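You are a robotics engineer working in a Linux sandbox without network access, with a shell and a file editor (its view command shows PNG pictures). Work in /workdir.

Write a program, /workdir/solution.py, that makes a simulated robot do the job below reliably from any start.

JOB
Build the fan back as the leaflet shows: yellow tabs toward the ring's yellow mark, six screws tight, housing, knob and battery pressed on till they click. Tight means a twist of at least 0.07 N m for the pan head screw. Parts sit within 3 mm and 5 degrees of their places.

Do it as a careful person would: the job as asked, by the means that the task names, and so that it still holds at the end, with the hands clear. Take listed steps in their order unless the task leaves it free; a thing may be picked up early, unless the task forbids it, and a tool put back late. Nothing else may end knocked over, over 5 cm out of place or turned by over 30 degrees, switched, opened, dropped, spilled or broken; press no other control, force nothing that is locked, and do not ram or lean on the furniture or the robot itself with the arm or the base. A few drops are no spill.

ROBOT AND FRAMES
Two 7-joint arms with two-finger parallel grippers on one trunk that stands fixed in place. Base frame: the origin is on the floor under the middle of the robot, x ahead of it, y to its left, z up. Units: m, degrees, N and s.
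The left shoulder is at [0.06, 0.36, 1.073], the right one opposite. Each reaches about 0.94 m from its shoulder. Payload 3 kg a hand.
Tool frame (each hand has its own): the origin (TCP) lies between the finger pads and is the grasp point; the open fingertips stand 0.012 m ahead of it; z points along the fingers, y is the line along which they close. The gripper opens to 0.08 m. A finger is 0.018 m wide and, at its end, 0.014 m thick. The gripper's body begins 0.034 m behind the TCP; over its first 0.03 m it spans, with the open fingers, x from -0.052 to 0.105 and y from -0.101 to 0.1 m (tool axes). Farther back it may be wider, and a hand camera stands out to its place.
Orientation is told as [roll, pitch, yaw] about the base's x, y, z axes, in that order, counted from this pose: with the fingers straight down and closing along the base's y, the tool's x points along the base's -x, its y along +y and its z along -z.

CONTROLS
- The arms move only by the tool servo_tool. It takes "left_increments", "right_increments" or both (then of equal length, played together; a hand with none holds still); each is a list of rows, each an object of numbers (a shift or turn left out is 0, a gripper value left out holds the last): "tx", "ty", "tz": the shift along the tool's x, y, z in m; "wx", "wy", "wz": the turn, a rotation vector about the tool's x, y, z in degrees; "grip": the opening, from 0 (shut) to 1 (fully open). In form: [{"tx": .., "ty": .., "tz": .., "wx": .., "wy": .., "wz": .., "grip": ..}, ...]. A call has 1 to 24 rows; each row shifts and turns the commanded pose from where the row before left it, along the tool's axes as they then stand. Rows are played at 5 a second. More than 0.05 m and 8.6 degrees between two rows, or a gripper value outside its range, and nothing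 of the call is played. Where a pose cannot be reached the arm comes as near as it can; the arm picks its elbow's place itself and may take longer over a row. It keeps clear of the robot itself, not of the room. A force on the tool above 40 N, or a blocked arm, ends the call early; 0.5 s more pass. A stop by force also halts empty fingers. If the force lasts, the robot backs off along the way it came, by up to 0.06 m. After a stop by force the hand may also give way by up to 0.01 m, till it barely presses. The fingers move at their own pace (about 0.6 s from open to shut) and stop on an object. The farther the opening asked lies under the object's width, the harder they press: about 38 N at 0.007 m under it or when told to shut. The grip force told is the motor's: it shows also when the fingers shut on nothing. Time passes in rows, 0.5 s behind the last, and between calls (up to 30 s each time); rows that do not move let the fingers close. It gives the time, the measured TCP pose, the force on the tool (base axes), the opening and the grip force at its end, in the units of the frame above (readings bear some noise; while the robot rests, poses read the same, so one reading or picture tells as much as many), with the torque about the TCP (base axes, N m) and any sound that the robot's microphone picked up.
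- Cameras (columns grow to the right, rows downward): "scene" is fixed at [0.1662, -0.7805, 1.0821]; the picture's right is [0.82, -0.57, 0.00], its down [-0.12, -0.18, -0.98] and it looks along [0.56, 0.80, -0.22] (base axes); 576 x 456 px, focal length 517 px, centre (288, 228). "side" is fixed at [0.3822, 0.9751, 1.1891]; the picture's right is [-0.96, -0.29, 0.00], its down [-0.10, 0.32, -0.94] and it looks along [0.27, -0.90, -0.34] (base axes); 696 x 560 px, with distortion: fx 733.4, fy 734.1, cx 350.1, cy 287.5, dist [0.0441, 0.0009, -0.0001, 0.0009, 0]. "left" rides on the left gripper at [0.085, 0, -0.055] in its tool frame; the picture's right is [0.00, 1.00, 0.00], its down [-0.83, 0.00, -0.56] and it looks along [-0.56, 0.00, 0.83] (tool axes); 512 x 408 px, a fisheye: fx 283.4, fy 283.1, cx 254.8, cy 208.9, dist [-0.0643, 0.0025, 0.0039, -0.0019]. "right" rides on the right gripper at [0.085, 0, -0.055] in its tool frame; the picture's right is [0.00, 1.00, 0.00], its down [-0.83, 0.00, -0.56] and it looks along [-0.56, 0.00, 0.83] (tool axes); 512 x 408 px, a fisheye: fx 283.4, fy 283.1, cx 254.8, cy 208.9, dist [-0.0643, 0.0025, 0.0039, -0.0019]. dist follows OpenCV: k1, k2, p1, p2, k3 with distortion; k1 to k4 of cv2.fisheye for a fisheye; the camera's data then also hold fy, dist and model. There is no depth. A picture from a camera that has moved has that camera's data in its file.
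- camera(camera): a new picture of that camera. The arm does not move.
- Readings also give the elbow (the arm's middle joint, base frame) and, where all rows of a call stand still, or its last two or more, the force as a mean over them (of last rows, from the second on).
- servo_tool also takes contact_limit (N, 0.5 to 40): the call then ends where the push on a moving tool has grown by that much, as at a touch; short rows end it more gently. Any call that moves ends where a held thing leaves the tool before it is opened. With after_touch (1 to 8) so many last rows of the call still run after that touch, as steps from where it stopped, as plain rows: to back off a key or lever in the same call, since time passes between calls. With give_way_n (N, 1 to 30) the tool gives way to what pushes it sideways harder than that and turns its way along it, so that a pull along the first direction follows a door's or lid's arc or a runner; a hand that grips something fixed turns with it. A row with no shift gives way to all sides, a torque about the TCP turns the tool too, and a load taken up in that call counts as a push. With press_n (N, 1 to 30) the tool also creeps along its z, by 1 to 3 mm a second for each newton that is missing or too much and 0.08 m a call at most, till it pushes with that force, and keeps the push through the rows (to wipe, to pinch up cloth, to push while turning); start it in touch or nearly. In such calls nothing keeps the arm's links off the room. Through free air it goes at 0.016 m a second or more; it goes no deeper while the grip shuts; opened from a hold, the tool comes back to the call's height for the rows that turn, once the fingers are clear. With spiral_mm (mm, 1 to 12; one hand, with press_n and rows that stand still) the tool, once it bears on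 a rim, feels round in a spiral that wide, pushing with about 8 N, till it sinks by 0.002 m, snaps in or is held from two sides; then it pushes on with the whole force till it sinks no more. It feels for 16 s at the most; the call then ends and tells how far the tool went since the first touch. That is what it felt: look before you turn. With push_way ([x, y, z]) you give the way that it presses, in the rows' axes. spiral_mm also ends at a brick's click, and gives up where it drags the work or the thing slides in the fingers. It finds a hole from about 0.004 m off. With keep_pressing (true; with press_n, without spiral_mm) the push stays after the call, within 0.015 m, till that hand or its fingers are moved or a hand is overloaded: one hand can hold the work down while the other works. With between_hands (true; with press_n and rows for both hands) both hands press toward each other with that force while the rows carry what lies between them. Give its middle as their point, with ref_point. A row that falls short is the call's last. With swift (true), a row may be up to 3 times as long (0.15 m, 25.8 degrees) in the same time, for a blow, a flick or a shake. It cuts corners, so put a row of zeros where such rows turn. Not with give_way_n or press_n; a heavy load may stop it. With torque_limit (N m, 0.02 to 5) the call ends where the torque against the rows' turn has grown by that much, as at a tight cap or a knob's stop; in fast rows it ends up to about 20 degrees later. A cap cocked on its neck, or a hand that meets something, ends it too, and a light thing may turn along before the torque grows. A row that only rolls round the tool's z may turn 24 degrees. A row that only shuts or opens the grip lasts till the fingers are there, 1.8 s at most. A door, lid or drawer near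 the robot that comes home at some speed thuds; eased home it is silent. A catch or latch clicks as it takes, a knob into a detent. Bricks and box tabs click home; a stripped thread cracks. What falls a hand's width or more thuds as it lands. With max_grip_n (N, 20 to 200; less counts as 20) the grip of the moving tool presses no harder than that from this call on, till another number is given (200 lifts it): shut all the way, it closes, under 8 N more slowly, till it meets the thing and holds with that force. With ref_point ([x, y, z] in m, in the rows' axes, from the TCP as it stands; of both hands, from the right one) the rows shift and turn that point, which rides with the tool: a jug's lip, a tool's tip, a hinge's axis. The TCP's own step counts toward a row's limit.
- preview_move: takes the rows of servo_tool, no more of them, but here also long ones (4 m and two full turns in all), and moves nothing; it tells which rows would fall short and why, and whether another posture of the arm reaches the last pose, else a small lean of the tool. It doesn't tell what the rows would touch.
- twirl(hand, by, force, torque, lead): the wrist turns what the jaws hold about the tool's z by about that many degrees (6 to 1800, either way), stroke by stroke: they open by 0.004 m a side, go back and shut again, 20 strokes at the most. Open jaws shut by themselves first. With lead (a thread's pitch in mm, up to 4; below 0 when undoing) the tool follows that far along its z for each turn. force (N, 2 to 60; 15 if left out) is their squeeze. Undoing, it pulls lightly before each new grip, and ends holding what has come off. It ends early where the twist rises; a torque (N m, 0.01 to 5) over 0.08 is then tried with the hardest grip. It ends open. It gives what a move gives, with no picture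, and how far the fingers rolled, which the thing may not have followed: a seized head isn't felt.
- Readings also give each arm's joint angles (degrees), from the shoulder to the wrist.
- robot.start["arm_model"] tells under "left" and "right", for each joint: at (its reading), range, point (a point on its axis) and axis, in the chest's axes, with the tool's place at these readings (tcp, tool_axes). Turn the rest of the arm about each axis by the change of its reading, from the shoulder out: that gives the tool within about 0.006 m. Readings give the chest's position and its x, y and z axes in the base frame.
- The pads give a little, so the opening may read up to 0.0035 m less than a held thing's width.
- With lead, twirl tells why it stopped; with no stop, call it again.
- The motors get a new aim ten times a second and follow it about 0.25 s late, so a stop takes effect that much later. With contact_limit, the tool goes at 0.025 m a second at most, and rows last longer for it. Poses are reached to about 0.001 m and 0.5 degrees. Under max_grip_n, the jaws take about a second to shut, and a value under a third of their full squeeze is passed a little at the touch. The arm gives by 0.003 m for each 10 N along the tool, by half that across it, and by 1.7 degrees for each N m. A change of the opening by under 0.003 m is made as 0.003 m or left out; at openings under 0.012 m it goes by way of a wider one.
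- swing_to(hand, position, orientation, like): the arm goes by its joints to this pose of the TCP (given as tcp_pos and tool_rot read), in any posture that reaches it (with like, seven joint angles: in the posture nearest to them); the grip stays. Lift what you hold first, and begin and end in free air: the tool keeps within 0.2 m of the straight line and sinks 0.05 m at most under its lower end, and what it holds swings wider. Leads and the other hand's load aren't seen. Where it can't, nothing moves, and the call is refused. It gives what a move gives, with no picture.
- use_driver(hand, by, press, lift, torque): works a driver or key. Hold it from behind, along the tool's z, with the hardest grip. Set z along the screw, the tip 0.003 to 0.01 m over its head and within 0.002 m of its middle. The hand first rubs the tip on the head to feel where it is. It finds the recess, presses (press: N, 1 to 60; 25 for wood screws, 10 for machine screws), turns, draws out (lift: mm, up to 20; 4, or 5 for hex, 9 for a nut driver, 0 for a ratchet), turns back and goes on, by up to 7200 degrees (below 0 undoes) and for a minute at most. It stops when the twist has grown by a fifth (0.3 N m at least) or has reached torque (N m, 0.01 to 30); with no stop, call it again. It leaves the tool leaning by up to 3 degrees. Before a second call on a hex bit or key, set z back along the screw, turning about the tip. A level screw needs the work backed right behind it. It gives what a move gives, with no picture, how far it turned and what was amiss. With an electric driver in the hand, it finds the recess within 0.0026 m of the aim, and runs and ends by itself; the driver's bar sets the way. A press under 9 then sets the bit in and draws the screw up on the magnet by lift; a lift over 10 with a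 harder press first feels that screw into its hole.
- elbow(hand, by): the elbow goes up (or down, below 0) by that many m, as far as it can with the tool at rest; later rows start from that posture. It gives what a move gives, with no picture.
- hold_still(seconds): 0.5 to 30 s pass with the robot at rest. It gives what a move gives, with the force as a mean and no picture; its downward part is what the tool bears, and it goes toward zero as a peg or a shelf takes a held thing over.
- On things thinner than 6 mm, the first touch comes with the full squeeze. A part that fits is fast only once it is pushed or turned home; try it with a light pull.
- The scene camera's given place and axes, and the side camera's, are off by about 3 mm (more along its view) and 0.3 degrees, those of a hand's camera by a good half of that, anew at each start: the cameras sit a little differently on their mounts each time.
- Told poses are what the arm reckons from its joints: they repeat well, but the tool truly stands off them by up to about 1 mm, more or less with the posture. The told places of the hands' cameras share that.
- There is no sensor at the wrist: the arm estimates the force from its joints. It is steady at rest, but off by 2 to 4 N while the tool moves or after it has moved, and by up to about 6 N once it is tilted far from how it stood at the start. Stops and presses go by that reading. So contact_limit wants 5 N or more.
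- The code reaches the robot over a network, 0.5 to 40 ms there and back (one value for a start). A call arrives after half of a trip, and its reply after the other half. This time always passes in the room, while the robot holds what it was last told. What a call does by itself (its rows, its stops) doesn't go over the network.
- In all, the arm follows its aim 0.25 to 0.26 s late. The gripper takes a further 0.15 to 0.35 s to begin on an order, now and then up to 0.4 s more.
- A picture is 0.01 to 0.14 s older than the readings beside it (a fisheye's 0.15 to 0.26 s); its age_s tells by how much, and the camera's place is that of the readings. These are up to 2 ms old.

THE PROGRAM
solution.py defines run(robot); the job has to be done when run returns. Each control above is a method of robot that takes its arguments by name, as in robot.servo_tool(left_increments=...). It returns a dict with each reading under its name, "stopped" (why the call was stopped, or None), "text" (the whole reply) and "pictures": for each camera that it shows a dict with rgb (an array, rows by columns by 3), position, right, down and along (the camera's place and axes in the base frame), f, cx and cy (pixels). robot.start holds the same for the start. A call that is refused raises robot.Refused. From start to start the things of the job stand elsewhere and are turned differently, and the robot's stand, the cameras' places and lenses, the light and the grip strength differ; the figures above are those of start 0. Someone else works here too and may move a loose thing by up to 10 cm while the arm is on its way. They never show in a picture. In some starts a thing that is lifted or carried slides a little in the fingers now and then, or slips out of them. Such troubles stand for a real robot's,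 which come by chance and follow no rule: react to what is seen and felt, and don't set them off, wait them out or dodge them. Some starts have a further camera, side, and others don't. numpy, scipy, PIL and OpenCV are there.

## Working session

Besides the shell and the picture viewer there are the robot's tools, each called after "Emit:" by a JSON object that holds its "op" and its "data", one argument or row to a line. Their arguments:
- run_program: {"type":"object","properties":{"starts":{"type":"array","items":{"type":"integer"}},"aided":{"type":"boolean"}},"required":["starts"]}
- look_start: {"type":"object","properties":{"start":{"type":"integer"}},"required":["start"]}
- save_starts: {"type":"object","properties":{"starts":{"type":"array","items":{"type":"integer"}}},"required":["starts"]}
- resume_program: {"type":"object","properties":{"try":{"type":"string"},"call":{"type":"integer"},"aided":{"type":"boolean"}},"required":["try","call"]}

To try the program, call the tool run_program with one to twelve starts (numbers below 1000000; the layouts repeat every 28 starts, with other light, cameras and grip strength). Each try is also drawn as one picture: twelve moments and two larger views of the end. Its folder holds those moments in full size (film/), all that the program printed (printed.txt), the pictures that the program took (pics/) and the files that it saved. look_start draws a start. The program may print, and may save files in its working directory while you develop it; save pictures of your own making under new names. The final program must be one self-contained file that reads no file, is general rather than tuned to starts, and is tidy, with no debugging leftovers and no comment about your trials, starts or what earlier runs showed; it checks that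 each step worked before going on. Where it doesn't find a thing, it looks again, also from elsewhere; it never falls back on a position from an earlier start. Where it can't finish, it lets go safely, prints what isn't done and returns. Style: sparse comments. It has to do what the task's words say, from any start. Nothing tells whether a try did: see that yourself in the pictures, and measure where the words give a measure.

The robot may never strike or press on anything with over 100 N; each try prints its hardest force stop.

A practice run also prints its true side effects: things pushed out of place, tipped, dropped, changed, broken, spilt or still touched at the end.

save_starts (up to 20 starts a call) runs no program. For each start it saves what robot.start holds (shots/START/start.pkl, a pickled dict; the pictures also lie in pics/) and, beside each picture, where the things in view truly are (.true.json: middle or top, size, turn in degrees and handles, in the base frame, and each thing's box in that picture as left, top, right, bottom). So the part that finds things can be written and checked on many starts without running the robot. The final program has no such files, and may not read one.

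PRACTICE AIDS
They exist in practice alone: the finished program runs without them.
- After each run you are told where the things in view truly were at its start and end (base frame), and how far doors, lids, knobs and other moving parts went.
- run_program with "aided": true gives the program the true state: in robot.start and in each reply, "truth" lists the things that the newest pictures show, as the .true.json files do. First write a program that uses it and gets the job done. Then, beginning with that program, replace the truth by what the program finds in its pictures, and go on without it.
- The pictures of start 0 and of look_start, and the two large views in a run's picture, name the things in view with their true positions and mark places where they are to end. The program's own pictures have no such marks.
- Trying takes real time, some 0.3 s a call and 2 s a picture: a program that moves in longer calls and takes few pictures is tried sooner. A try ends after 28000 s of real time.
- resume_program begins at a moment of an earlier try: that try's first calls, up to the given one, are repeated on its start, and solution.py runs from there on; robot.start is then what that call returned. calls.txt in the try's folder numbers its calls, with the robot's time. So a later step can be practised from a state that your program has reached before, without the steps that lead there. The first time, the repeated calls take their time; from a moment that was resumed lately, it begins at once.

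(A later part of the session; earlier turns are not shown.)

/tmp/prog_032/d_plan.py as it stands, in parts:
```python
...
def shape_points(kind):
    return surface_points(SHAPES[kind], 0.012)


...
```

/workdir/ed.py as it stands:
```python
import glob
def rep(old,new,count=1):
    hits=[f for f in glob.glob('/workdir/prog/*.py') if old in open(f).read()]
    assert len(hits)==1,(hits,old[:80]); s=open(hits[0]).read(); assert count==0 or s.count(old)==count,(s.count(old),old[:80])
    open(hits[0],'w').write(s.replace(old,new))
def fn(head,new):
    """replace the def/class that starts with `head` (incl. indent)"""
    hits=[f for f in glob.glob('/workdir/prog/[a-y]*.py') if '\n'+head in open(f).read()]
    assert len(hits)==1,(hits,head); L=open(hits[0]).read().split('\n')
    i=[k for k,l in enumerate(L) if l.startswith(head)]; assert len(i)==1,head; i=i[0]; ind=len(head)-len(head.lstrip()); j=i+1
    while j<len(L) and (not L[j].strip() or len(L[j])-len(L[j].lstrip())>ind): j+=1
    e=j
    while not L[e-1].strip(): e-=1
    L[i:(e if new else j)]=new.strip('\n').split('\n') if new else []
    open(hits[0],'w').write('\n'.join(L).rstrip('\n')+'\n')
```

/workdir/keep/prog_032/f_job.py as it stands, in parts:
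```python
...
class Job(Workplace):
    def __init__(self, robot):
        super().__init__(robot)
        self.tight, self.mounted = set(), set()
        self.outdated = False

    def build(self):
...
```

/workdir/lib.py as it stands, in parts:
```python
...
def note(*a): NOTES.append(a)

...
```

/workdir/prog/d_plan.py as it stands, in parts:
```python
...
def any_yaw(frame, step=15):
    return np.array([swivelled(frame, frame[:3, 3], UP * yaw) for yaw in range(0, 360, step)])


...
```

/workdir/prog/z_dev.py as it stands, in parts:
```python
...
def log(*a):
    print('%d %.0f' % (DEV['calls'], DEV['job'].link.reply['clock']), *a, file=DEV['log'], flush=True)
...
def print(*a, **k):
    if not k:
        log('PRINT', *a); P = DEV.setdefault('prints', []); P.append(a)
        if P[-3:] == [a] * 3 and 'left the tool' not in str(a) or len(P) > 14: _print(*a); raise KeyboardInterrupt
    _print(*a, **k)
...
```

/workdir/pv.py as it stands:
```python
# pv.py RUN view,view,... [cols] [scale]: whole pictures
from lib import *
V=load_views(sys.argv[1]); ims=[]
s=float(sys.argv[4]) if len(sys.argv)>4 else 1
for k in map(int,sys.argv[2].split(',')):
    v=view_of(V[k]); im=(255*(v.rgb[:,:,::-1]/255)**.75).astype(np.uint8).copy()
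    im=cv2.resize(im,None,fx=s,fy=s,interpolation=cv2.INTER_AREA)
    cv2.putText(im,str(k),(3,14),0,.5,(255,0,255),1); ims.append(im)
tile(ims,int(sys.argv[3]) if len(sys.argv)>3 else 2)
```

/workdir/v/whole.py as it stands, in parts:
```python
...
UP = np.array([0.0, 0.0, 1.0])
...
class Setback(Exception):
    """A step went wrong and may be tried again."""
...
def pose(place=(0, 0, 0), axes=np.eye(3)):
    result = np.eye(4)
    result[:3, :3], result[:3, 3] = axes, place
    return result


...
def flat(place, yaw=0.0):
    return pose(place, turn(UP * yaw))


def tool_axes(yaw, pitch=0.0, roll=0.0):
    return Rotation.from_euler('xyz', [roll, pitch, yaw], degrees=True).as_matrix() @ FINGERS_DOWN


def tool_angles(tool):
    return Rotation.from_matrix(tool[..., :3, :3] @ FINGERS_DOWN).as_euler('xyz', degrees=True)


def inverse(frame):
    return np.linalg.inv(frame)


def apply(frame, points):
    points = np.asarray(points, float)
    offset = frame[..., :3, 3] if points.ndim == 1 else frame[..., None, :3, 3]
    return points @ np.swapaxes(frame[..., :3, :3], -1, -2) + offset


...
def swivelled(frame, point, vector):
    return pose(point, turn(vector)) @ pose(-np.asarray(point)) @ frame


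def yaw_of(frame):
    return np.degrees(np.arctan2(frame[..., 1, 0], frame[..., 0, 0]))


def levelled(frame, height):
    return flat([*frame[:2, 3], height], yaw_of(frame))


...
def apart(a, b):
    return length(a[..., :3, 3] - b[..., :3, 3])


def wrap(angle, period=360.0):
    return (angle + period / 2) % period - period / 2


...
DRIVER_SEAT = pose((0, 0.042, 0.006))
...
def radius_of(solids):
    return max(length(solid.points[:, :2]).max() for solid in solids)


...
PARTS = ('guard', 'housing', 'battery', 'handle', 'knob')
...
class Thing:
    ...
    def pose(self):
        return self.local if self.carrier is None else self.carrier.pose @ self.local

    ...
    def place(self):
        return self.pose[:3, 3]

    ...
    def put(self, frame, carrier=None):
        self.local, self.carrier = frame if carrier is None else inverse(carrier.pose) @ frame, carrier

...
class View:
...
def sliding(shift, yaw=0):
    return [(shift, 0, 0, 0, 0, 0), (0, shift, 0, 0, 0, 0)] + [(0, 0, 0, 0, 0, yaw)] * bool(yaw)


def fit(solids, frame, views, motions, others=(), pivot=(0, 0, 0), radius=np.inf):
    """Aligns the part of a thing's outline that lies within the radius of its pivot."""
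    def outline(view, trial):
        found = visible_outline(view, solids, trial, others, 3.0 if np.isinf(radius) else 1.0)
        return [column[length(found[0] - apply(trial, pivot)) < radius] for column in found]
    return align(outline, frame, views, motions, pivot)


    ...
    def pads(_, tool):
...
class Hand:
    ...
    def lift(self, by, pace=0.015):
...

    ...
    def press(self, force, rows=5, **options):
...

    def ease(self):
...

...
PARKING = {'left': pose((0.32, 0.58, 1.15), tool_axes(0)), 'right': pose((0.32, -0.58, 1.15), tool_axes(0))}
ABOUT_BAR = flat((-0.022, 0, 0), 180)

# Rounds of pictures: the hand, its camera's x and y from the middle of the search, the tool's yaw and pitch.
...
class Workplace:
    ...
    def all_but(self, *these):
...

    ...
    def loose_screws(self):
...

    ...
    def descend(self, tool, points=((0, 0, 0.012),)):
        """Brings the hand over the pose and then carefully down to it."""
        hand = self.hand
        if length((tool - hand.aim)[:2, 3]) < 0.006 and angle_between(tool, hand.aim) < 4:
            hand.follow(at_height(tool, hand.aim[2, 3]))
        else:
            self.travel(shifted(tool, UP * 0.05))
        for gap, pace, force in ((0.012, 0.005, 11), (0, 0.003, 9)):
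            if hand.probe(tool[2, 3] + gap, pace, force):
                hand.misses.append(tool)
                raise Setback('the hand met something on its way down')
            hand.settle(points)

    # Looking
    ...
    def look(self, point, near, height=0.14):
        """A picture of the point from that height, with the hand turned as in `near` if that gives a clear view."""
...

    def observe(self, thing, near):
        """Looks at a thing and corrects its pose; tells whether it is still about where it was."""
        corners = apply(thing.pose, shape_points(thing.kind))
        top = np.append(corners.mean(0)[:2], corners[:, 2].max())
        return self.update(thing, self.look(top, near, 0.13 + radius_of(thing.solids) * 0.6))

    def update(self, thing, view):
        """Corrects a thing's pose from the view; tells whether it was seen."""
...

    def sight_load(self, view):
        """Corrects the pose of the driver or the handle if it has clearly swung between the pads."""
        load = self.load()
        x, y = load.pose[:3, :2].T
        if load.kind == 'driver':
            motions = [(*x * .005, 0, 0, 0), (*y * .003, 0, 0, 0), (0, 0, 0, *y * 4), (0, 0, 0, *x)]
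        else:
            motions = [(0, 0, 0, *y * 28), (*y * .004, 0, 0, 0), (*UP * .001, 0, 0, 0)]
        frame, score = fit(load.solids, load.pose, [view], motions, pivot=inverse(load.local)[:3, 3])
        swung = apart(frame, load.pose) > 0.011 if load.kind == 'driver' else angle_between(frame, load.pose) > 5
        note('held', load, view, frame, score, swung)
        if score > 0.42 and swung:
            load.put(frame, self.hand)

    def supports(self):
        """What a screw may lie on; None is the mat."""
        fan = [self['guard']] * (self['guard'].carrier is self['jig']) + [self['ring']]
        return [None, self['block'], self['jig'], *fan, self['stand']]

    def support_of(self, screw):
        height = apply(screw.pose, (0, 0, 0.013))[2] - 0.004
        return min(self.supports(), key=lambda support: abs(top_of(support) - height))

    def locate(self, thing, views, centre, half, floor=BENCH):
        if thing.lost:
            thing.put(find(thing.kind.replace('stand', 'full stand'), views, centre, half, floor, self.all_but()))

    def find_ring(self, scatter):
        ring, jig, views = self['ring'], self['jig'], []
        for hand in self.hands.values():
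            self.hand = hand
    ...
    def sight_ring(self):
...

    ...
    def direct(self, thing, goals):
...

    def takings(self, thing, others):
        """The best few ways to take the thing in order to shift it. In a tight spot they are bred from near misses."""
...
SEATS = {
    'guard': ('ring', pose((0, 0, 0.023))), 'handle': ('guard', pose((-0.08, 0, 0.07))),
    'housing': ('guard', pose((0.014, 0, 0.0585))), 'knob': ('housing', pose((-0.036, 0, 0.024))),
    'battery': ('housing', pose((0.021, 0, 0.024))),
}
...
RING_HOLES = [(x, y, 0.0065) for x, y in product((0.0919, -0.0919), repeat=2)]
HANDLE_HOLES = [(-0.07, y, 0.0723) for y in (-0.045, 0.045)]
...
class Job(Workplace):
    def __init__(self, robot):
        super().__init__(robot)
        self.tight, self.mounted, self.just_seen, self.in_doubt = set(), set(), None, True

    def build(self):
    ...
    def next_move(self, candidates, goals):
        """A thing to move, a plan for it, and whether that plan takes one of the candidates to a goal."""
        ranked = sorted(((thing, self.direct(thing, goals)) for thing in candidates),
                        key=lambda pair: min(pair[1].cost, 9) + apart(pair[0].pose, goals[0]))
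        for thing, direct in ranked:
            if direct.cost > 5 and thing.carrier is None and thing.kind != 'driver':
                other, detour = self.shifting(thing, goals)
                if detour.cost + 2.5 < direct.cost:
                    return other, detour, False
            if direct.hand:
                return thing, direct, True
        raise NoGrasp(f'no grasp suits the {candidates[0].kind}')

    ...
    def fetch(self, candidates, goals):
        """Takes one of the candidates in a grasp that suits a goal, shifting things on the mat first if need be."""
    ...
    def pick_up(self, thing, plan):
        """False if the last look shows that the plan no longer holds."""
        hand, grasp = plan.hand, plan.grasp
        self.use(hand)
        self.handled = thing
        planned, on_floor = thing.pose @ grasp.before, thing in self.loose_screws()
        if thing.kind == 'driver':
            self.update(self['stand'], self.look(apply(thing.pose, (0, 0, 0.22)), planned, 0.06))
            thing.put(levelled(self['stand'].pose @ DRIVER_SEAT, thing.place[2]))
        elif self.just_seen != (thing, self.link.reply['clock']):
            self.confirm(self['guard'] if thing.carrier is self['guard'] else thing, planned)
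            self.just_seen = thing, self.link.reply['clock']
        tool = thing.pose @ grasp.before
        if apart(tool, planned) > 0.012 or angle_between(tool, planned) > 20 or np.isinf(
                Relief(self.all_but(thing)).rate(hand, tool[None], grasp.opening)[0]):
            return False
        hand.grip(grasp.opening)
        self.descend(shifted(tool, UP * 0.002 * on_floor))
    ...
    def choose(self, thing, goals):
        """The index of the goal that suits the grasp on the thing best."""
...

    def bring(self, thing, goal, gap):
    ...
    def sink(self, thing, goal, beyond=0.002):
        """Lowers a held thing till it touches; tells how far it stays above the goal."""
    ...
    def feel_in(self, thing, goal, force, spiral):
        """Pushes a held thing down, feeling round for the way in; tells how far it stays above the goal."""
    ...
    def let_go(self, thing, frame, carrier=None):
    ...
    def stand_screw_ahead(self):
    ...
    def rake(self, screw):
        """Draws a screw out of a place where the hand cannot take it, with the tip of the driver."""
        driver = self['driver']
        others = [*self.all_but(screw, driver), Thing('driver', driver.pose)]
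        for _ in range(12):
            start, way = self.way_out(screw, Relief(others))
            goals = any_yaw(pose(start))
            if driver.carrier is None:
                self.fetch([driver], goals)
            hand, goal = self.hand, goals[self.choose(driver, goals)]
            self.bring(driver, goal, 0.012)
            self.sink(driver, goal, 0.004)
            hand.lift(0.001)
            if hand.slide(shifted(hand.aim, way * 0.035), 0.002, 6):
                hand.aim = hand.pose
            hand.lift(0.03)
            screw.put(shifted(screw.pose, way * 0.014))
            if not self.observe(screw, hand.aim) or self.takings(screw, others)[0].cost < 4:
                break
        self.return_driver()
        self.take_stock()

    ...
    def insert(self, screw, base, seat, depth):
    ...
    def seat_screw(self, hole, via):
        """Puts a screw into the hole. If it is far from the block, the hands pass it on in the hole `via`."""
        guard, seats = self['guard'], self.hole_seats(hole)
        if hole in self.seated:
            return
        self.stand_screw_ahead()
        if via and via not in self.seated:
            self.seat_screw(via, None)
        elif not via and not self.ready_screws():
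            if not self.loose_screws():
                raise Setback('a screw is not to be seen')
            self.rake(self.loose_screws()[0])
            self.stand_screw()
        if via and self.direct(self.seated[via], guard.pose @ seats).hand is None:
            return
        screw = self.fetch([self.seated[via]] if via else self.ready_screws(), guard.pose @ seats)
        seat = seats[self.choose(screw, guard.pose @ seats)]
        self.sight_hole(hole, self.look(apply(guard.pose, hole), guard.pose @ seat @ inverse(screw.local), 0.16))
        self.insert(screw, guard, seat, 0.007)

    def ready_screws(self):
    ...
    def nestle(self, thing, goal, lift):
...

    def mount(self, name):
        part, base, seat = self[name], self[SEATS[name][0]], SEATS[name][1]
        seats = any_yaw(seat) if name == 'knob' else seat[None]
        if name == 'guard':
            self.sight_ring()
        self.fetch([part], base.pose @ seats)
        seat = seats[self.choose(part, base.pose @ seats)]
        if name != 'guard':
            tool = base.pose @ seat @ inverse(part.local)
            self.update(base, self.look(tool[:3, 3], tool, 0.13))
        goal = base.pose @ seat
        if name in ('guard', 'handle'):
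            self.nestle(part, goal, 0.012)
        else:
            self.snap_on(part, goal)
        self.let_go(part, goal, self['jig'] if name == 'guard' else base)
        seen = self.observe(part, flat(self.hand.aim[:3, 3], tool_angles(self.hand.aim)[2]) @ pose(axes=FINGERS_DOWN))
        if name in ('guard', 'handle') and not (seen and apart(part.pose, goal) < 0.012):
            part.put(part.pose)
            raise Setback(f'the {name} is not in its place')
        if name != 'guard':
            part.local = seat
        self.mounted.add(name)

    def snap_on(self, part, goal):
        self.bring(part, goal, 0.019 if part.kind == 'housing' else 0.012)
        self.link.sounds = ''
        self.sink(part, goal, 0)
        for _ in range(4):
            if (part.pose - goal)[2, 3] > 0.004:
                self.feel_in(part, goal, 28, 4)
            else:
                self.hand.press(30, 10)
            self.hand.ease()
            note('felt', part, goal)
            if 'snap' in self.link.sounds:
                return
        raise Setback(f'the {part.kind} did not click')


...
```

```bash
cd /workdir && python3 - <<'E'
from ed import *
fn('    def observe(', '''
    def close_up(self, thing, near):
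        corners = apply(thing.pose, shape_points(thing.kind))
        top = np.append(corners.mean(0)[:2], corners[:, 2].max())
        return self.look(top, near, 0.13 + radius_of(thing.solids) * 0.6)

    def observe(self, thing, near):
        """Looks at a thing and corrects its pose; tells whether it is still about where it was."""
        return self.update(thing, self.close_up(thing, near))
''')
fn('    def sight_load(', '''
    def sight_load(self, view):
        """Corrects the pose of the driver or the handle if it has clearly swung between the pads."""
        load = self.load()
        x, y = load.pose[:3, :2].T
        if load.kind == 'driver':
            motions = [(*x * .005, 0, 0, 0), (*y * .003, 0, 0, 0), (0, 0, 0, *y * 4), (0, 0, 0, *x)]
            frame, score = fit(load.solids, load.pose, [view], motions, pivot=inverse(load.local)[:3, 3])
            swung = apart(frame, load.pose) > 0.011
        else:
            shifts = [(*x * .0012, 0, 0, 0), (*y * .004, 0, 0, 0), (*UP * .001, 0, 0, 0)]
            (frame, score), (_, unswung) = (
                fit(load.solids, load.pose, [view], [(0, 0, 0, *y * most), *shifts], pivot=BAR) for most in (28, 2))
            swung = score > unswung + 0.08
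        note('held', load, view, frame, score, swung)
        if score > 0.42 and swung:
            load.put(frame, self.hand)

    def sight_driver(self, near):
        """Corrects the pose of the driver in its stand."""
        driver, stand = self['driver'], self['stand']
        view = self.look(apply(driver.pose, (0, 0, 0.22)), near, 0.06)
        self.update(stand, view)
        square = levelled(stand.pose @ DRIVER_SEAT, driver.place[2])
        frame, score = fit(driver.solids, square, [view], np.diag([0, 0, 0, 2.5, 2.5, 20])[3:], [stand], UP * 0.03)
        if score < 0.42:
            raise Setback('the driver is not in its stand')
        turned = wrap(yaw_of(frame) - yaw_of(square))
        driver.put(square @ flat((0, 0, 0), turned * (abs(turned) > 3)))
''')
rep("ABOUT_BAR = flat((-0.022, 0, 0), 180)\n", "BAR = (-0.011, 0, 0.039)\nABOUT_BAR = swivelled(np.eye(4), BAR, UP * 180)\n")
rep("""            self.update(self['stand'], self.look(apply(thing.pose, (0, 0, 0.22)), planned, 0.06))
            thing.put(levelled(self['stand'].pose @ DRIVER_SEAT, thing.place[2]))
""","""            self.sight_driver(planned)
""")
fn('    def mount(', '''
    def mount(self, name):
        part, base, seat = self[name], self[SEATS[name][0]], SEATS[name][1]
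        seats = any_yaw(seat) if name == 'knob' else seat[None]
        if name == 'guard':
            self.sight_ring()
        self.fetch([part], base.pose @ seats)
        seat = seats[self.choose(part, base.pose @ seats)]
        if name != 'guard':
            tool = base.pose @ seat @ inverse(part.local)
            self.update(base, self.look(tool[:3, 3], tool, 0.13))
        {'guard': self.lay_guard, 'handle': self.lay_handle}.get(name, self.snap_on)(part, base, seat)
        self.mounted.add(name)

    def lay_guard(self, guard, ring, seat):
        goal = ring.pose @ seat
        self.nestle(guard, goal, 0.012)
        self.let_go(guard, goal, self['jig'])
        if not self.observe(guard, upright(self.hand.aim)) or apart(guard.pose, goal) > 0.012:
            guard.put(guard.pose)
            raise Setback('the guard is not on the ring')

    def lay_handle(self, handle, guard, seat):
        self.nestle(handle, guard.pose @ seat, 0.012)
        self.let_go(handle, guard.pose @ seat, guard)
        view = self.close_up(handle, upright(self.hand.aim))
        if not self.update(handle, view):
            handle.put(handle.pose)
            raise Setback('the handle is not on the guard')
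        others = [thing for thing in self.all_but() if thing is not guard]
        tabs = fit(guard.solids, guard.pose, [view], sliding(0.005, 3), others, seat[:3, 3], 0.075)[0]
        off = inverse(tabs @ seat) @ handle.pose
        note('handle off', off[:2, 3].round(4), yaw_of(off).round(1))
        if abs(off[0, 3]) > 0.0018 or abs(yaw_of(off)) > 3.5:
            handle.local = seat @ flat((off[0, 3], 0, 0), yaw_of(off))
            raise Setback('the feet of the handle are not in their pockets')
        handle.local = seat
''')
fn('    def snap_on(', '''
    def snap_on(self, part, base, seat):
        goal = base.pose @ seat
        self.bring(part, goal, 0.019 if part.kind == 'housing' else 0.012)
        self.link.sounds = ''
        self.sink(part, goal, 0)
        for _ in range(4):
            if (part.pose - goal)[2, 3] > 0.004:
                self.feel_in(part, goal, 28, 4)
            else:
                self.hand.press(30, 10)
            self.hand.ease()
            note('felt', part, goal)
            if 'snap' in self.link.sounds:
                return self.let_go(part, goal, base)
        raise Setback(f'the {part.kind} did not click')
''')
rep('''def inverse(frame):
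''','''def upright(tool):
    return pose(tool[:3, 3], tool_axes(tool_angles(tool)[2]))


def inverse(frame):
''')
rep("if direct.cost > 5 and thing.carrier is None and thing.kind != 'driver':","if direct.cost > 5 and (thing.kind in PARTS or thing in self.loose_screws()):")
E
grep -n "upright" prog/*.py; sed -n 110,243p prog/d_plan.py
```

```text
prog/a_geom.py:63:def upright(tool):
prog/f_job.py:548:        if not self.observe(guard, upright(self.hand.aim)) or apart(guard.pose, goal) > 0.012:
prog/f_job.py:555:        view = self.close_up(handle, upright(self.hand.aim))
    else:
        cost += tipping(kind, after)[0]
    return Grasp(inverse(RESTS[kind]) @ tool, after, (width / 1000 - 0.004, width / 1000 + 0.012), opening, cost)


def tipping(fallen, tool):
    """The cost of letting a fallen part go from that grasp so that it settles on a better side, and its pose then."""
    kind = fallen.split()[-1]
    frames = grounded(kind, PITCHED_TOOLS @ inverse(tool))
    ups = np.array([RESTS[name][2, :3] @ turn((0, 12 * (name == 'handle'), 0))
                    for name in attitudes(kind) if name != fallen])
    costs = (np.arccos(np.clip(frames[:, 2, :3] @ ups.T, -1, 1)) / 0.3) ** 2
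    costs += 5 * np.maximum(RESTS[fallen][2, 2] + 1 - ups[:, 2], 0)
    costs = costs.min(1) + 99 * (apply(frames @ tool, HAND_PROFILE)[..., 2].min(1) < 0)
    return costs.min(), frames[costs.argmin()]


def any_yaw(frame, step=15):
    return np.array([swivelled(frame, frame[:3, 3], UP * yaw) for yaw in range(0, 360, step)])


def finger_points(*openings):
    return np.concatenate([FINGER_POINTS + np.multiply.outer(opening / 2 - 0.01, np.sign(FINGER_POINTS) * (0, 1, 0))
                           for opening in openings], -2)


FINGER_POINTS = surface_points(finger_solids(0.02), 0.006)
HAND_POINTS = np.vstack([surface_points(HAND_SOLIDS[:4], 0.012), surface_points(HAND_SOLIDS[4:], 0.024)])
HAND_PROFILE = np.array([(-57, 0, -37), (-9.5, 0, 13), (9.5, 0, 13), (117, 0, -42)]) / 1000
PITCHED_TOOLS = np.array([pose(axes=tool_axes(0, pitch)) for pitch in range(-46, 57, 2)])


class Relief:
    """How high the things on the bench stand, each widened by several margins."""
    CELL, CORNER, SIZE = 0.0015, np.array([0.0, -0.85]), np.array([900, 1150])
    MARGINS = (0.0015, 0.0045, 0.009, 0.018)
    LIFTS = (0, 0.015, 0.032, 0.055, 0.085, 0.12, 0.17, 0.23, 0.3)

    def __init__(self, things, floor=BENCH):
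        heights = np.full(self.SIZE, floor, np.float32)
        for thing in things:
            frame = thing.pose
            for solid in thing.solids:
                corners = apply(frame, solid.points)
                cells = self.cells(corners)
                low, high = cells.min(0), cells.max(0) + 1
                x, y = (self.CORNER[i] + np.arange(low[i], high[i]) * self.CELL for i in (0, 1))
                top = np.full(high - low, corners[:, 2].max())
                for a, b, c, d in solid.planes @ inverse(frame):
                    if c > 0.1:
                        top = np.minimum(top, -(a * x[:, None] + b * y + d) / c)
                inside = cv2.fillConvexPoly(np.zeros(top.shape, np.uint8), cv2.convexHull((cells - low)[:, ::-1]), 1)
                patch = heights[low[0]:high[0], low[1]:high[1]]
                patch[:] = np.maximum(patch, top * inside)
        self.layers = [cv2.dilate(heights, cv2.getStructuringElement(
            cv2.MORPH_ELLIPSE, (2 * round(margin / self.CELL) + 1,) * 2)) for margin in self.MARGINS]

    def cells(self, points):
        return np.clip((points[..., :2] - self.CORNER) / self.CELL + 0.5, 0, self.SIZE - 1).astype(np.int32)

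    def gaps(self, points):
        """For each margin and each set of points, how high the set stays above everything."""
        x, y = np.moveaxis(self.cells(points), -1, 0)
        return np.array([(points[..., 2] - layer[x, y]).min(-1) for layer in self.layers])

    def rate(self, hand, tools, *openings):
        """What it costs to bring the hand down to each of the poses; infinite where it can't be done."""
        chain, costs = hand.chain, np.full(len(tools), np.inf)
        live = np.flatnonzero((length(tools[:, :2, 3] - chain.shoulder[:2]) < 0.94) & (tools[:, 2, 2] < -0.55))
        live = live[self.gaps(apply(tools[live], HAND_POINTS[::11]))[0] > 0.002]
        fingers = finger_points(*(np.resize(opening, len(tools))[live] for opening in openings))
        fingers = self.gaps(apply(tools[live], fingers)) < -0.0005
        costs[live], live = (0, 1.0, 0.4, 0.1) @ fingers + np.where(fingers[0], np.inf, 0), live[~fingers[0]]
        body = self.gaps(apply(tools[live], HAND_POINTS)) < np.array([[0.002], [0.003], [0.0045], [0.006]])
        costs[live] += (0, 1.5, 0.6, 0.25) @ body + np.where(body[0], np.inf, 0)
        live = live[~body[0]]
        if len(live):
            (joints, reached), (raised, leaves) = (chain.solve(shifted(tools[live], UP * lift)) for lift in (0, 0.06))
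            reached &= leaves & (self.gaps(chain.underside(joints))[3] > 0.01)
            costs[live] += np.where(reached, (chain.strain(joints) + chain.strain(raised)) / 2, np.inf)
        for miss in hand.misses:
            costs += 2 * ((length((tools - miss)[:, :2, 3]) < 0.015) & (angle_between(tools, miss) < 20))
        wrists = apply(tools, (0, 0, -0.25))[:, :2]
        room = np.minimum(wrists[:, 0] - 0.1, length(wrists - chain.shoulder[:2] * (1, -1)) - 0.22)
        costs += np.where(room > 0, 30 * np.maximum(0.09 - room, 0), np.inf)
        return costs + 12 * np.maximum(np.abs(tools[:, 1, 3] - chain.shoulder[1]) - 0.6, 0)

    def rate_grasps(self, hand, frames, choices, placing=False):
        """Costs of taking a thing from each frame (rows), or of leaving it there, by each grasp (columns)."""
        keys = [(*grasp.after.flat, release_of(grasp)) if placing else (*grasp.before.flat, grasp.opening)
                for grasp in choices]
        keys, columns = np.unique(keys, axis=0, return_inverse=True)
        tools = frames[:, None] @ keys[:, :16].reshape(-1, 4, 4)
        return self.rate(hand, tools.reshape(-1, 4, 4), keys[:, 16]).reshape(len(frames), -1)[:, columns.ravel()]

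    def misfit(self, hand, tools, *openings):
        """How badly the hand would run into things in each of the poses; infinite where they are out of reach."""
        points = np.concatenate([apply(tools, finger_points(*openings))[:, ::2], apply(tools, HAND_POINTS[::2])], 1)
        x, y = np.moveaxis(self.cells(points), -1, 0)
        depths = np.clip(self.layers[0][x, y] - points[..., 2], 0, 0.01)
        return np.where(hand.chain.solve(tools)[1], depths.sum(1) * 100, np.inf)

    def passable(self, chain, first, last, points, margin):
        """Whether the arm, with those points of the tool, can swing from one posture to the other."""
        joints = np.linspace(first, last, int(np.abs(last - first).max() / 3) + 3)
        tools = chain.forward(joints)[0]
        places = tools[:, :3, 3]
        return (length(places - np.linspace(places[0], places[-1], len(places))).max() < 0.17
                and places[:, 2].min() > places[[0, -1], 2].min() - 0.04
                and self.gaps(apply(tools, points))[margin].min() > 0.012
                and self.gaps(chain.underside(joints))[3].min() > 0.01)

    def route(self, hand, goal, points):
        """Poses, each with its posture, that lead from above where the hand is to above the goal."""
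        chain, ends = hand.chain, []
        postures = hand.reading('joint angles'), chain.solve(goal[None])[0][0]
        for tool, near in zip((hand.aim, goal), postures):
            tools = np.array([shifted(tool, UP * lift) for lift in self.LIFTS])
            joints, reached = chain.solve(tools, 0, near)
            ends.append(list(zip(tools, joints))[:1 + np.argmin([*reached[1:], False])])
        raised = np.array([(q[0], 0, 0, 100, 0, 80, q[6]) for q in (postures[0], np.mean(postures, 0), postures[1])])
        raised = list(zip(chain.forward(raised)[0], raised))
        pairs = sorted(product(*ends), key=lambda pair: pair[0][0][2, 3] + pair[1][0][2, 3])
        routes = [[first, *via, last] for via in ([], raised[1:2], raised) for first, last in pairs]
        aside = np.random.default_rng(0).normal(np.mean(postures, 0), 14, (400, 7)).clip(*chain.limits.T)
        routes += [[ends[0][-1], via, ends[1][-1]] for via in zip(chain.forward(aside)[0], aside)]
        for margin, route in product((3, 1), routes) if self.gaps(apply(goal, points))[0] > -0.003 else ():
            if all(self.passable(chain, a, b, points, margin) for (_, a), (_, b) in pairwise(route)):
                return route
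        raise NoRoom(f'there is no way for the {hand.side} arm')


def release_of(grasp):
    return min(grasp.opening, grasp.widths[1] + 0.009)
```

```bash
cd /workdir && sed -n 75,198p prog/c_arm.py; (ulimit -v 3500000; python3 pv.py 053_start281 19,20,21,22)
```

```text
    def __init__(self, link, side):
        self.link, self.side = link, side
        start = link.reply
        self.chain = Chain(start['arm_model'][side], pose(start['chest position'], np.array(start['chest axes']).T))
        self.aim = self.pose
        self.lens_shift, self.grasp, self.misses = np.zeros(3), None, []

    def reading(self, name):
        return np.array(self.link.reply[f'{self.side}_{name}'], float)

    @property
    def pose(self):
        roll, pitch, yaw = self.reading('tool_rot')
        return pose(self.reading('tcp_pos'), tool_axes(yaw, pitch, roll))

    @property
    def width(self):
        return float(self.reading('width'))

    @staticmethod
    def rows(start, end, pace=0.045):
        spin = Rotation.from_matrix(start[:3, :3].T @ end[:3, :3]).as_rotvec(degrees=True)
        count = int(max(1, np.ceil(apart(start, end) / pace), np.ceil(length(spin) / 8.4)))
        shifts = [(end - start)[:3, 3] / count @ start[:3, :3] @ turn(spin * i / count) for i in range(count)]
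        return [dict(zip(('tx', 'ty', 'tz', 'wx', 'wy', 'wz'), map(float, [*shift, *spin / count])))
                for shift in shifts]

    def play(self, rows, **options):
        for first in range(0, len(rows), 24):
            reply = self.link.call('servo_tool', **{f'{self.side}_increments': rows[first:first + 24]}, **options)
            why = reply['stopped'] or ''
            if 'out of reach' in reply['text']:
                self.aim = self.pose
                raise NoRoom(f'the {self.side} arm fell short')
            if 'left the tool' in why or 'blocked' in why or why and not options:
                self.aim = self.pose
                raise Setback(why)
            if why:
                break
        return reply

    def follow(self, *poses, pace=0.03):
        rows = [row for start, end in pairwise((self.aim, *poses)) if not np.allclose(start, end)
                for row in self.rows(start, end, pace)]
        self.aim = poses[-1]
        if rows:
            self.play(rows)

    def swing(self, tool, joints):
        """Goes by short strides, since the robot may choose a way of its own for a long one."""
        start = self.reading('joint angles')
        postures = np.linspace(start, joints, int(np.abs(joints - start).max() / 35) + 2)[1:]
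        for aim, posture in zip([*self.chain.forward(postures)[0][:-1], tool], postures):
            note('swinging', posture)
            try:
                reply = self.link.call('swing_to', hand=self.side, position=aim[:3, 3].tolist(),
                                       orientation=tool_angles(aim).tolist(), like=posture.tolist())
            except Refusal:
                note('refused', sys.exc_info()[1], self.reading('joint angles').round(), posture.round(), joints.round())
                self.follow(aim)
                continue
            note('swung', aim, posture)
            self.aim = aim
            if reply['stopped'] or apart(self.pose, aim) > 0.01:
                self.aim = self.pose
                raise Setback(reply['stopped']) if reply['stopped'] else NoRoom(f'the {self.side} arm fell short')

    def lift(self, by, pace=0.015):
        self.follow(shifted(self.aim, UP * by), pace=pace)

    def settle(self, points):
        """Corrects the hand until those points of the tool stand where they were told to."""
        for _ in range(3):
            if length(apply(self.aim, points) - apply(self.pose, points)).max() < 0.0007:
                break
            self.play([{key: 0.8 * value for key, value in row.items()} for row in self.rows(self.pose, self.aim)])

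    def slide(self, end, pace, force):
        """Goes gently to the pose; tells whether something stopped the hand first."""
        rows, self.aim = self.rows(self.aim, end, pace), end
        return self.play(rows, contact_limit=force)['stopped'] is not None

    def probe(self, height, pace=0.003, force=6):
        """Goes down or up until the TCP is at that height; tells whether something stopped it first."""
        touched = self.slide(at_height(self.aim, height), pace, force)
        if touched:
            self.aim = at_height(self.aim, self.pose[2, 3])
        return touched

    def press(self, force, rows=5, **options):
        reply = self.play([{'tz': 0.0}] * rows, press_n=force, push_way=(-self.aim[2, :3]).tolist(), **options)
        self.aim = self.pose if reply['stopped'] else at_height(self.aim, self.pose[2, 3] - force * self.GIVE)
        return reply

    def ease(self):
        self.follow(at_height(self.aim, self.pose[2, 3]), pace=0.003)

    def grip(self, opening):
        self.play([{'grip': float(np.clip(opening / 0.08, 0, 1))}])

    def open_wide(self):
        if self.width < 0.078:
            self.grip(0.08)

    def picture(self):
        self.play([{'tz': 0.0}])
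        picture = self.link.call('camera', camera=self.side)['pictures'][self.side]
        return View(picture, self.width, self.lens_shift)


class Link:
    """The robot, its newest readings, and what it has heard."""

    def __init__(self, robot):
        self.robot, self.reply, self.sounds = robot, dict(robot.start), ''

    def call(self, name, **arguments):
        try:
            reply = getattr(self.robot, name)(**arguments)
        except self.robot.Refused as refusal:
            raise Refusal(f'{name} was refused: {refusal}') from refusal
        self.reply.update(reply)
        self.sounds += ' '.join(line for line in reply['text'].splitlines() if 'heard' in line)
        return reply
```

View /workdir/v/a.png

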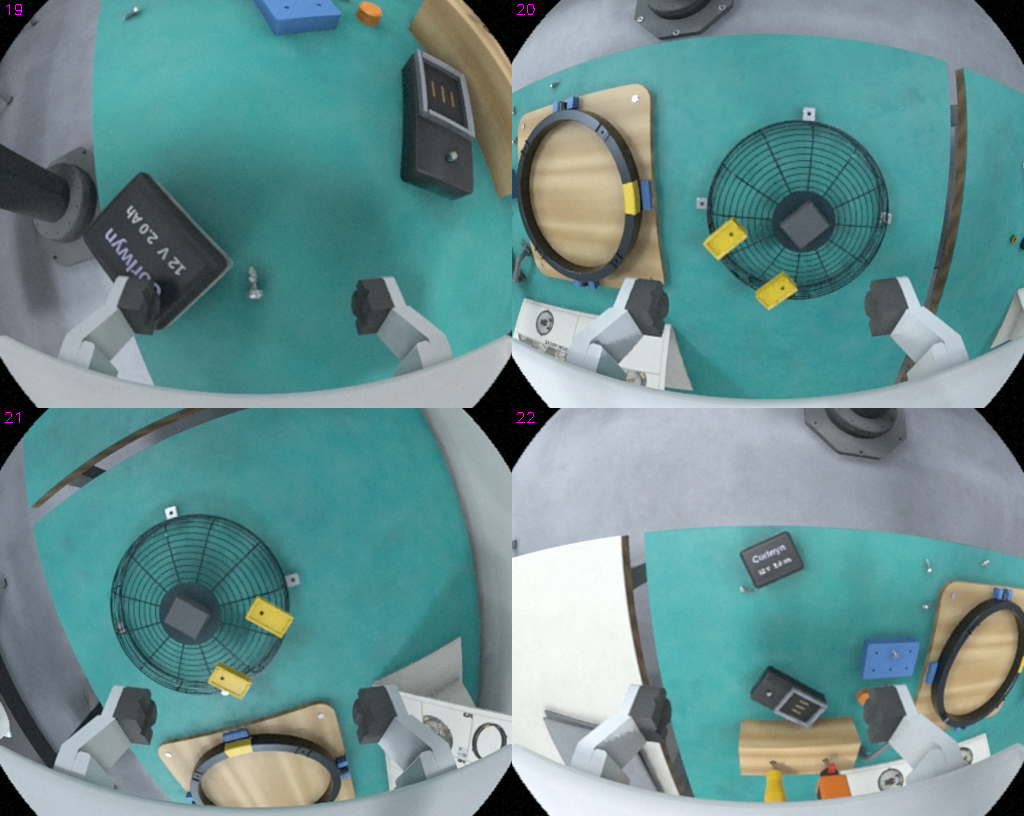

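```bash
cd /workdir && python3 - <<'E'
from ed import *
rep("""                hand.misses.append(tool)
                raise Setback('the hand met something on its way down')
""","""                hand.misses.append(tool)
                hand.lift(0.03)
                raise Setback('the hand met something on its way down')
""")
rep("""            if not self.observe(screw, hand.aim) or self.takings(screw, others)[0].cost < 4:
""","""            sides = [hand.aim @ pose((0, aside, 0)) for aside in (0.05, -0.05)]
            if not any(self.observe(screw, side) for side in sides) or self.takings(screw, others)[0].cost < 4:
""")
rep("""        if hole in self.seated:
            return
        self.stand_screw_ahead()
""","""        if hole in self.seated:
            return
        self.relay_if_astray(hole)
        self.stand_screw_ahead()
""")
rep("""        self.insert(screw, guard, seat, 0.007)
""","""        self.refused += 1
        self.insert(screw, guard, seat, 0.007)
        self.refused = 0

    def relay_if_astray(self, hole):
        \"\"\"Lays the guard or the handle anew if its first screw will not go in.\"\"\"
        name, holes = ('guard', RING_HOLES) if hole in RING_HOLES else ('handle', HANDLE_HOLES)
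        if self.refused > 1 and not set(holes) & set(self.seated):
            self.refused = 0
            self.mounted.discard(name)
        if name not in self.mounted:
            self.mount(name)
""")
rep("""        self.tight, self.mounted, self.just_seen, self.in_doubt = set(), set(), None, True
""","""        self.tight, self.mounted = set(), set()
        self.just_seen, self.in_doubt, self.refused = None, True, 0
""")
rep("relay_if_astray","lay_anew",0)
E
./lg 053_start280 770 915 | head -60;  ./lg 053_start280 1020 1130 | tail -22
```

```text
773 likeness 0 .72
773 STEP tighten ((-.0919 -.0919 .0065),)
781 brought [.3 -.2 16.5] F [-2 2 -2] w 42 [-2.5 .3 0] ax [0 0 -2517.1] [0 -30 15]
783 held driver v85 .79 moved 0 [-4.2 -1.2 0] 1.4 [2.2 1.5 .3] ax [0 0 -2517.1]
783 see guard v85 .60 [-2 2.5 0] .7 err [.5 1 0] yaw .2 
783 see guard v85 .73 [.4 -.7 0] 0 err [.1 1.7 0] yaw .2 
786 dab [-.6 2.2 4.4] True
789 dab [-.6 .3 4.4] True
792 dab [1.8 -.4 3.8] True
795 dab [-.5 -1.3 4.4] True
798 dab [1.5 1.9 2.4] True
802 ! heard: click
802 driven [2.6 2.4 -2.6] F [-4 2 11] [-.23 -.29 .34] w 41.8 [-2.9 -.9 .1] ax [0 0 -5076.1] 
809 likeness .23 .49
809 STEP return_driver ()
816 brought [-.1 -.5 68] F [-3 1 -4] w 42 [-.2 1.3 0] ax [.01 0 -5076.1] [0 -30 1]
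817 sunk [.4 -.4 35.5] F [-5 2 -5] w 42 [-.8 1.2 .5] ax [.01 0 -5076.1] 
819 sunk [-1.2 .9 54.1] F [-2 0 -1] w 42 [-.1 .9 -.1] ax [.01 0 -5097.6] 
821 sunk [1.4 .8 54.1] F [-3 -2 -2] w 42 [-.8 1 -.1] ax [.01 .01 -5097.6] 
823 sunk [-.5 -1 53.3] F [-1 0 -1] w 42 [-.9 1.9 -.3] ax [.01 0 -5113.6] 
825 sunk [.6 -.9 24.3] F [-3 3 -2] w 42 [-.9 1.7 -.3] ax [.01 0 -5113.6] 
827 sunk [0 0 0] F [-4 0 0] w 42 [-1.3 1.9 0] ax [0 .01 -5113.6] 
829 STEP present ([(0.0919 .0919 .0065) (-.0919 .0919 .0065)],)
829 reach -90.2 [inf inf] [.2 inf]
829 reach -90 [inf inf] [.2 inf]
829 reach 90 [2 2.1] [.1 .1]
829 reach 45 [2 1.7] [inf .1]
829 reach 135 [1 2.7] [.1 .1]
829 reach -45 [inf 2.3] [inf inf]
829 reach -135 [2 inf] [.1 inf]
829 plan guard [754.9 97.3 785] left .6 direct [0 0 0]
839 see guard v88 .64 [-.3 1.1 0] .2 err [.4 .6 0] 
846 gripped w 43.9 z .3 err [.3 .5 -.3] yaw .1 
856 brought [.5 -.2 21.8] F [0 1 -5] w 43.9 err [.3 .6 -.8] yaw .1 [0 0 -135]
857 sunk [1 -.4 .2] F [1 0 -1] w 43.9 err [-.1 .7 -.2] 
863 see guard v89 .57 [.9 -.1 0] .1 err [-.1 .5 0] yaw -.1 
863 reach 135.1 [1.4 3.3] [.7 .7]
863 STEP seat_screw ((0.0919 .0919 .0065) None)
863 plan standing screw [740 -105.6 762] right 1.6 direct [0 9 75]
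873 see block v90 .67 [.6 -.6 0] -.4 
873 see screw v90 1.00 [0 0 0] .1 err [-.9 1.3 0] [.83 .77 .85 1]
878 gripped w 7.8 z .3 err [-.4 1.4 -.3] tilt 5
885 see guard v91 .45 [-3.3 0 0] 1.8 err [3.2 .5 0] yaw -2 
885 see guard v91 .25 [.2 1.9 0] 0 err [3 -1.3 0] yaw -2 
891 brought [0 -.1 9.5] F [-3 0 2] w 7.8 err [.1 .1 0] tilt 5 [0 9 -178]
892 sunk [.5 .5 8.4] F [-3 -1 1] w 7.8 err [-.4 -.5 .1] tilt 5 
894 sunk [-.8 -.1 8.4] F [-1 0 3] w 7.8 err [-.1 .1 .1] tilt 5 
896 sunk [.3 -.3 8.6] F [-1 0 0] w 7.8 err [-.2 -.7 -.1] tilt 5 
898 sunk [.2 .6 8.5] F [-1 0 1] w 7.8 err [-1.1 .4 0] tilt 5 
900 sunk [-.8 -1.1 8.6] F [1 0 1] w 7.8 err [-.1 .1 -.1] tilt 5 
902 sunk [-.6 1.3 8.6] F [0 -1 1] w 7.8 err [-.3 -.3 -.1] tilt 5 
904 sunk [.2 -1.9 8.5] F [-2 0 2] w 7.8 err [-1.1 -.1 0] tilt 5 
906 sunk [.5 -.3 8.4] F [0 -1 2] w 7.8 err [-.4 -.7 .1] tilt 5 
908 sunk [2 .2 8.5] F [-2 -1 3] w 7.8 err [-.9 -.2 0] tilt 5 
910 sunk [1.7 -.9 8.4] F [-2 0 -1] w 7.8 err [-.6 -.1 .1] tilt 5 
912 sunk [-1.8 .2 8.4] F [-2 -1 0] w 7.8 err [-1.1 -.2 .1] tilt 6 
914 sunk [.6 1.7 8.3] F [-2 -2 0] w 7.8 err [-.5 .3 .2] tilt 6 
1060 see screw v101 .94 [.3 3.3 0] 10.5 err [.1 .2 -.5] tilt 80 [.94 .76 .75]
1067 gripped w 7.8 z -.4 err [.3 0 -.1] tilt 80
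1075 see block v102 .70 [.1 1.5 0] .5 
1080 brought [-.2 -.3 6.3] F [1 0 1] w 7.8 err [.5 .1 .2] tilt 2 [0 -34 120]
1081 sunk [-.2 -.4 -1.3] F [0 -2 1] w 7.8 err [-.5 .2 -.2] tilt 2 
1088 see block v103 .68 [-.2 .3 0] -.2 
1088 see screw v103 .89 [0 0 0] 59.9 err [-.7 -.4 0] [.77 .78 .74 .89]
1088 plan standing screw [710.7 -104.6 762] right 1 direct [0 -9 120]
1091 see block v104 .69 [0 -.9 0] -.2 
1091 see screw v104 .94 [0 0 0] .2 err [-.7 .4 0] [.81 .8 .79 .94]
1097 gripped w 7.7 z -.7 err [-.2 1.1 .7] tilt 2
1106 see guard v105 .60 [4.5 -2.5 0] -1.7 err [-1.3 2.1 0] yaw .7 
1106 see guard v105 .84 [-.3 0 0] 0 err [-1 2 0] yaw .7 
1110 brought [-.2 .2 9.5] F [-2 -2 0] w 7.7 err [1.2 .5 1] tilt 2 [0 -9 0]
1111 sunk [.1 .6 7.8] F [-1 -2 0] w 7.7 err [.9 .1 .7] tilt 2 
1113 sunk [.2 -.4 7.6] F [-1 0 -1] w 7.7 err [.8 .1 .9] tilt 2 
1115 sunk [-1.4 -.3 -2.1] F [-2 -1 1] w 7.8 err [1.4 -.1 .6] 
1117 STEP seat_screw ((-.0919 .0919 .0065) None)
1117 plan standing screw [740.6 -135.5 762] right 1.7 direct [0 15 89]
1124 see block v106 .71 [.3 -.4 0] .2 
1124 see screw v106 1.02 [0 0 0] .6 err [-.9 .8 0] [.8 .77 .88 1.02]
1129 gripped w 7.7 z -.3 err [-.7 1 .3] tilt 5
```

```bash
cd /workdir && python3 - <<'E'
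import glob,re
import numpy as np
R=[]
for f in sorted(glob.glob('/workdir/runs/04[0489]*/log.txt')+glob.glob('/workdir/runs/05*/log.txt')):
    L=open(f).read().split('\n'); step='';cur=None
    for i,l in enumerate(L):
        if 'STEP' in l or 'PRINT' in l or ' plan ' in l:
            if cur: R.append(cur+['PRINT' in l]); cur=None
            if 'STEP' in l: step=l
        if 'seat_screw' in step and 'see guard' in l and 'see guard' in L[i-1]:
            cur=[f.split('/')[-2],int(l.split()[0]),'H' if '0.0723' in step else 'R',float(L[i-1].split()[5]),float(l.split()[5]),0,None]
        if cur and 'brought' in l: cur[6]=re.search(r'w [\d.]+',l)[0]+' '+l.split('tilt')[-1]
        if cur and ' sunk ' in l: cur[5]+=1
print(len(R))
for lo,hi in ((0,.4),(.4,.55),(.55,.65),(.65,.75),(.75,1)):
    n=[r[5] for r in R if lo<=r[4]<hi]; print(lo,hi,len(n),np.mean(n).round(1) if n else '',sorted(n)[-6:])
for r in R:
    if r[5]>12 or r[-1]: print(r)
E
```

```text
371
0 0.4 1 42.0 [42]
0.4 0.55 19 5.2 [6, 7, 9, 9, 15, 16]
0.55 0.65 36 1.7 [3, 3, 3, 4, 4, 6]
0.65 0.75 168 5.0 [44, 45, 45, 45, 45, 45]
0.75 1 147 2.0 [6, 7, 9, 9, 10, 15]
['040_start142', 832, 'H', 0.57, 0.71, 15, 'w 8.1  1 [-0.  0. 89.]', False]
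['040_start144', 651, 'R', 0.57, 0.84, 0, 'w 7.3  7 [  0. -15. -46.]', True]
['040_start149', 1099, 'H', 0.54, 0.71, 44, 'w 7.9  4 [   0.   -0. -152.]', False]
['044_start181', 1070, 'H', 0.48, 0.7, 15, 'w 7.8  2 [  -0.    0. -134.]', True]
['044_start188', 927, 'H', 0.54, 0.69, 2, 'w 7.8  7 [ 0.  0. 90.]', True]
['044_start193', 952, 'H', 0.51, 0.74, 2, 'w 8.0  2 [ -0.   0. -30.]', True]
['044_start194', 970, 'H', 0.55, 0.67, 1, 'w 7.8  0 [  0.  -0. -90.]', True]
['044_start195', 834, 'R', 0.5, 0.49, 16, 'w 7.8  1 [  0.  15. -89.]', False]
['049_start232', 904, 'H', 0.53, 0.72, 14, 'w 7.8  2 [ -0.   0. -89.]', False]
['049_start233', 1006, 'H', 0.55, 0.73, 36, 'w 8.0  4 [  -0.    0. -153.]', False]
['049_start244', 870, 'H', 0.52, 0.76, 15, 'w 7.8  6 [ 1.  0. 75.]', False]
['053_start280', 885, 'R', 0.45, 0.25, 42, 'w 7.8  5 [   0.    9. -178.]', True]
['053_start280', 1139, 'R', 0.48, 0.5, 15, 'w 7.7  4 [ -0.  15. -89.]', False]
['053_start289', 1321, 'H', 0.46, 0.7, 45, 'w 7.8  3 [   0.    0. -150.]', True]
['053_start289', 1543, 'H', 0.46, 0.73, 45, 'w 8.0  2 [  -0.   -0. -151.]', True]
['053_start289', 1799, 'H', 0.46, 0.72, 45, 'w 8.0  2 [   0.   -0. -151.]', False]
['053_start304', 644, 'R', 0.5, 0.72, 45, 'w 7.2  1 [  -0.  -15. -135.]', True]
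['053_start307', 1017, 'H', 0.55, 0.68, 45, 'w 7.2  25 [ -0. -22. -53.]', True]
```

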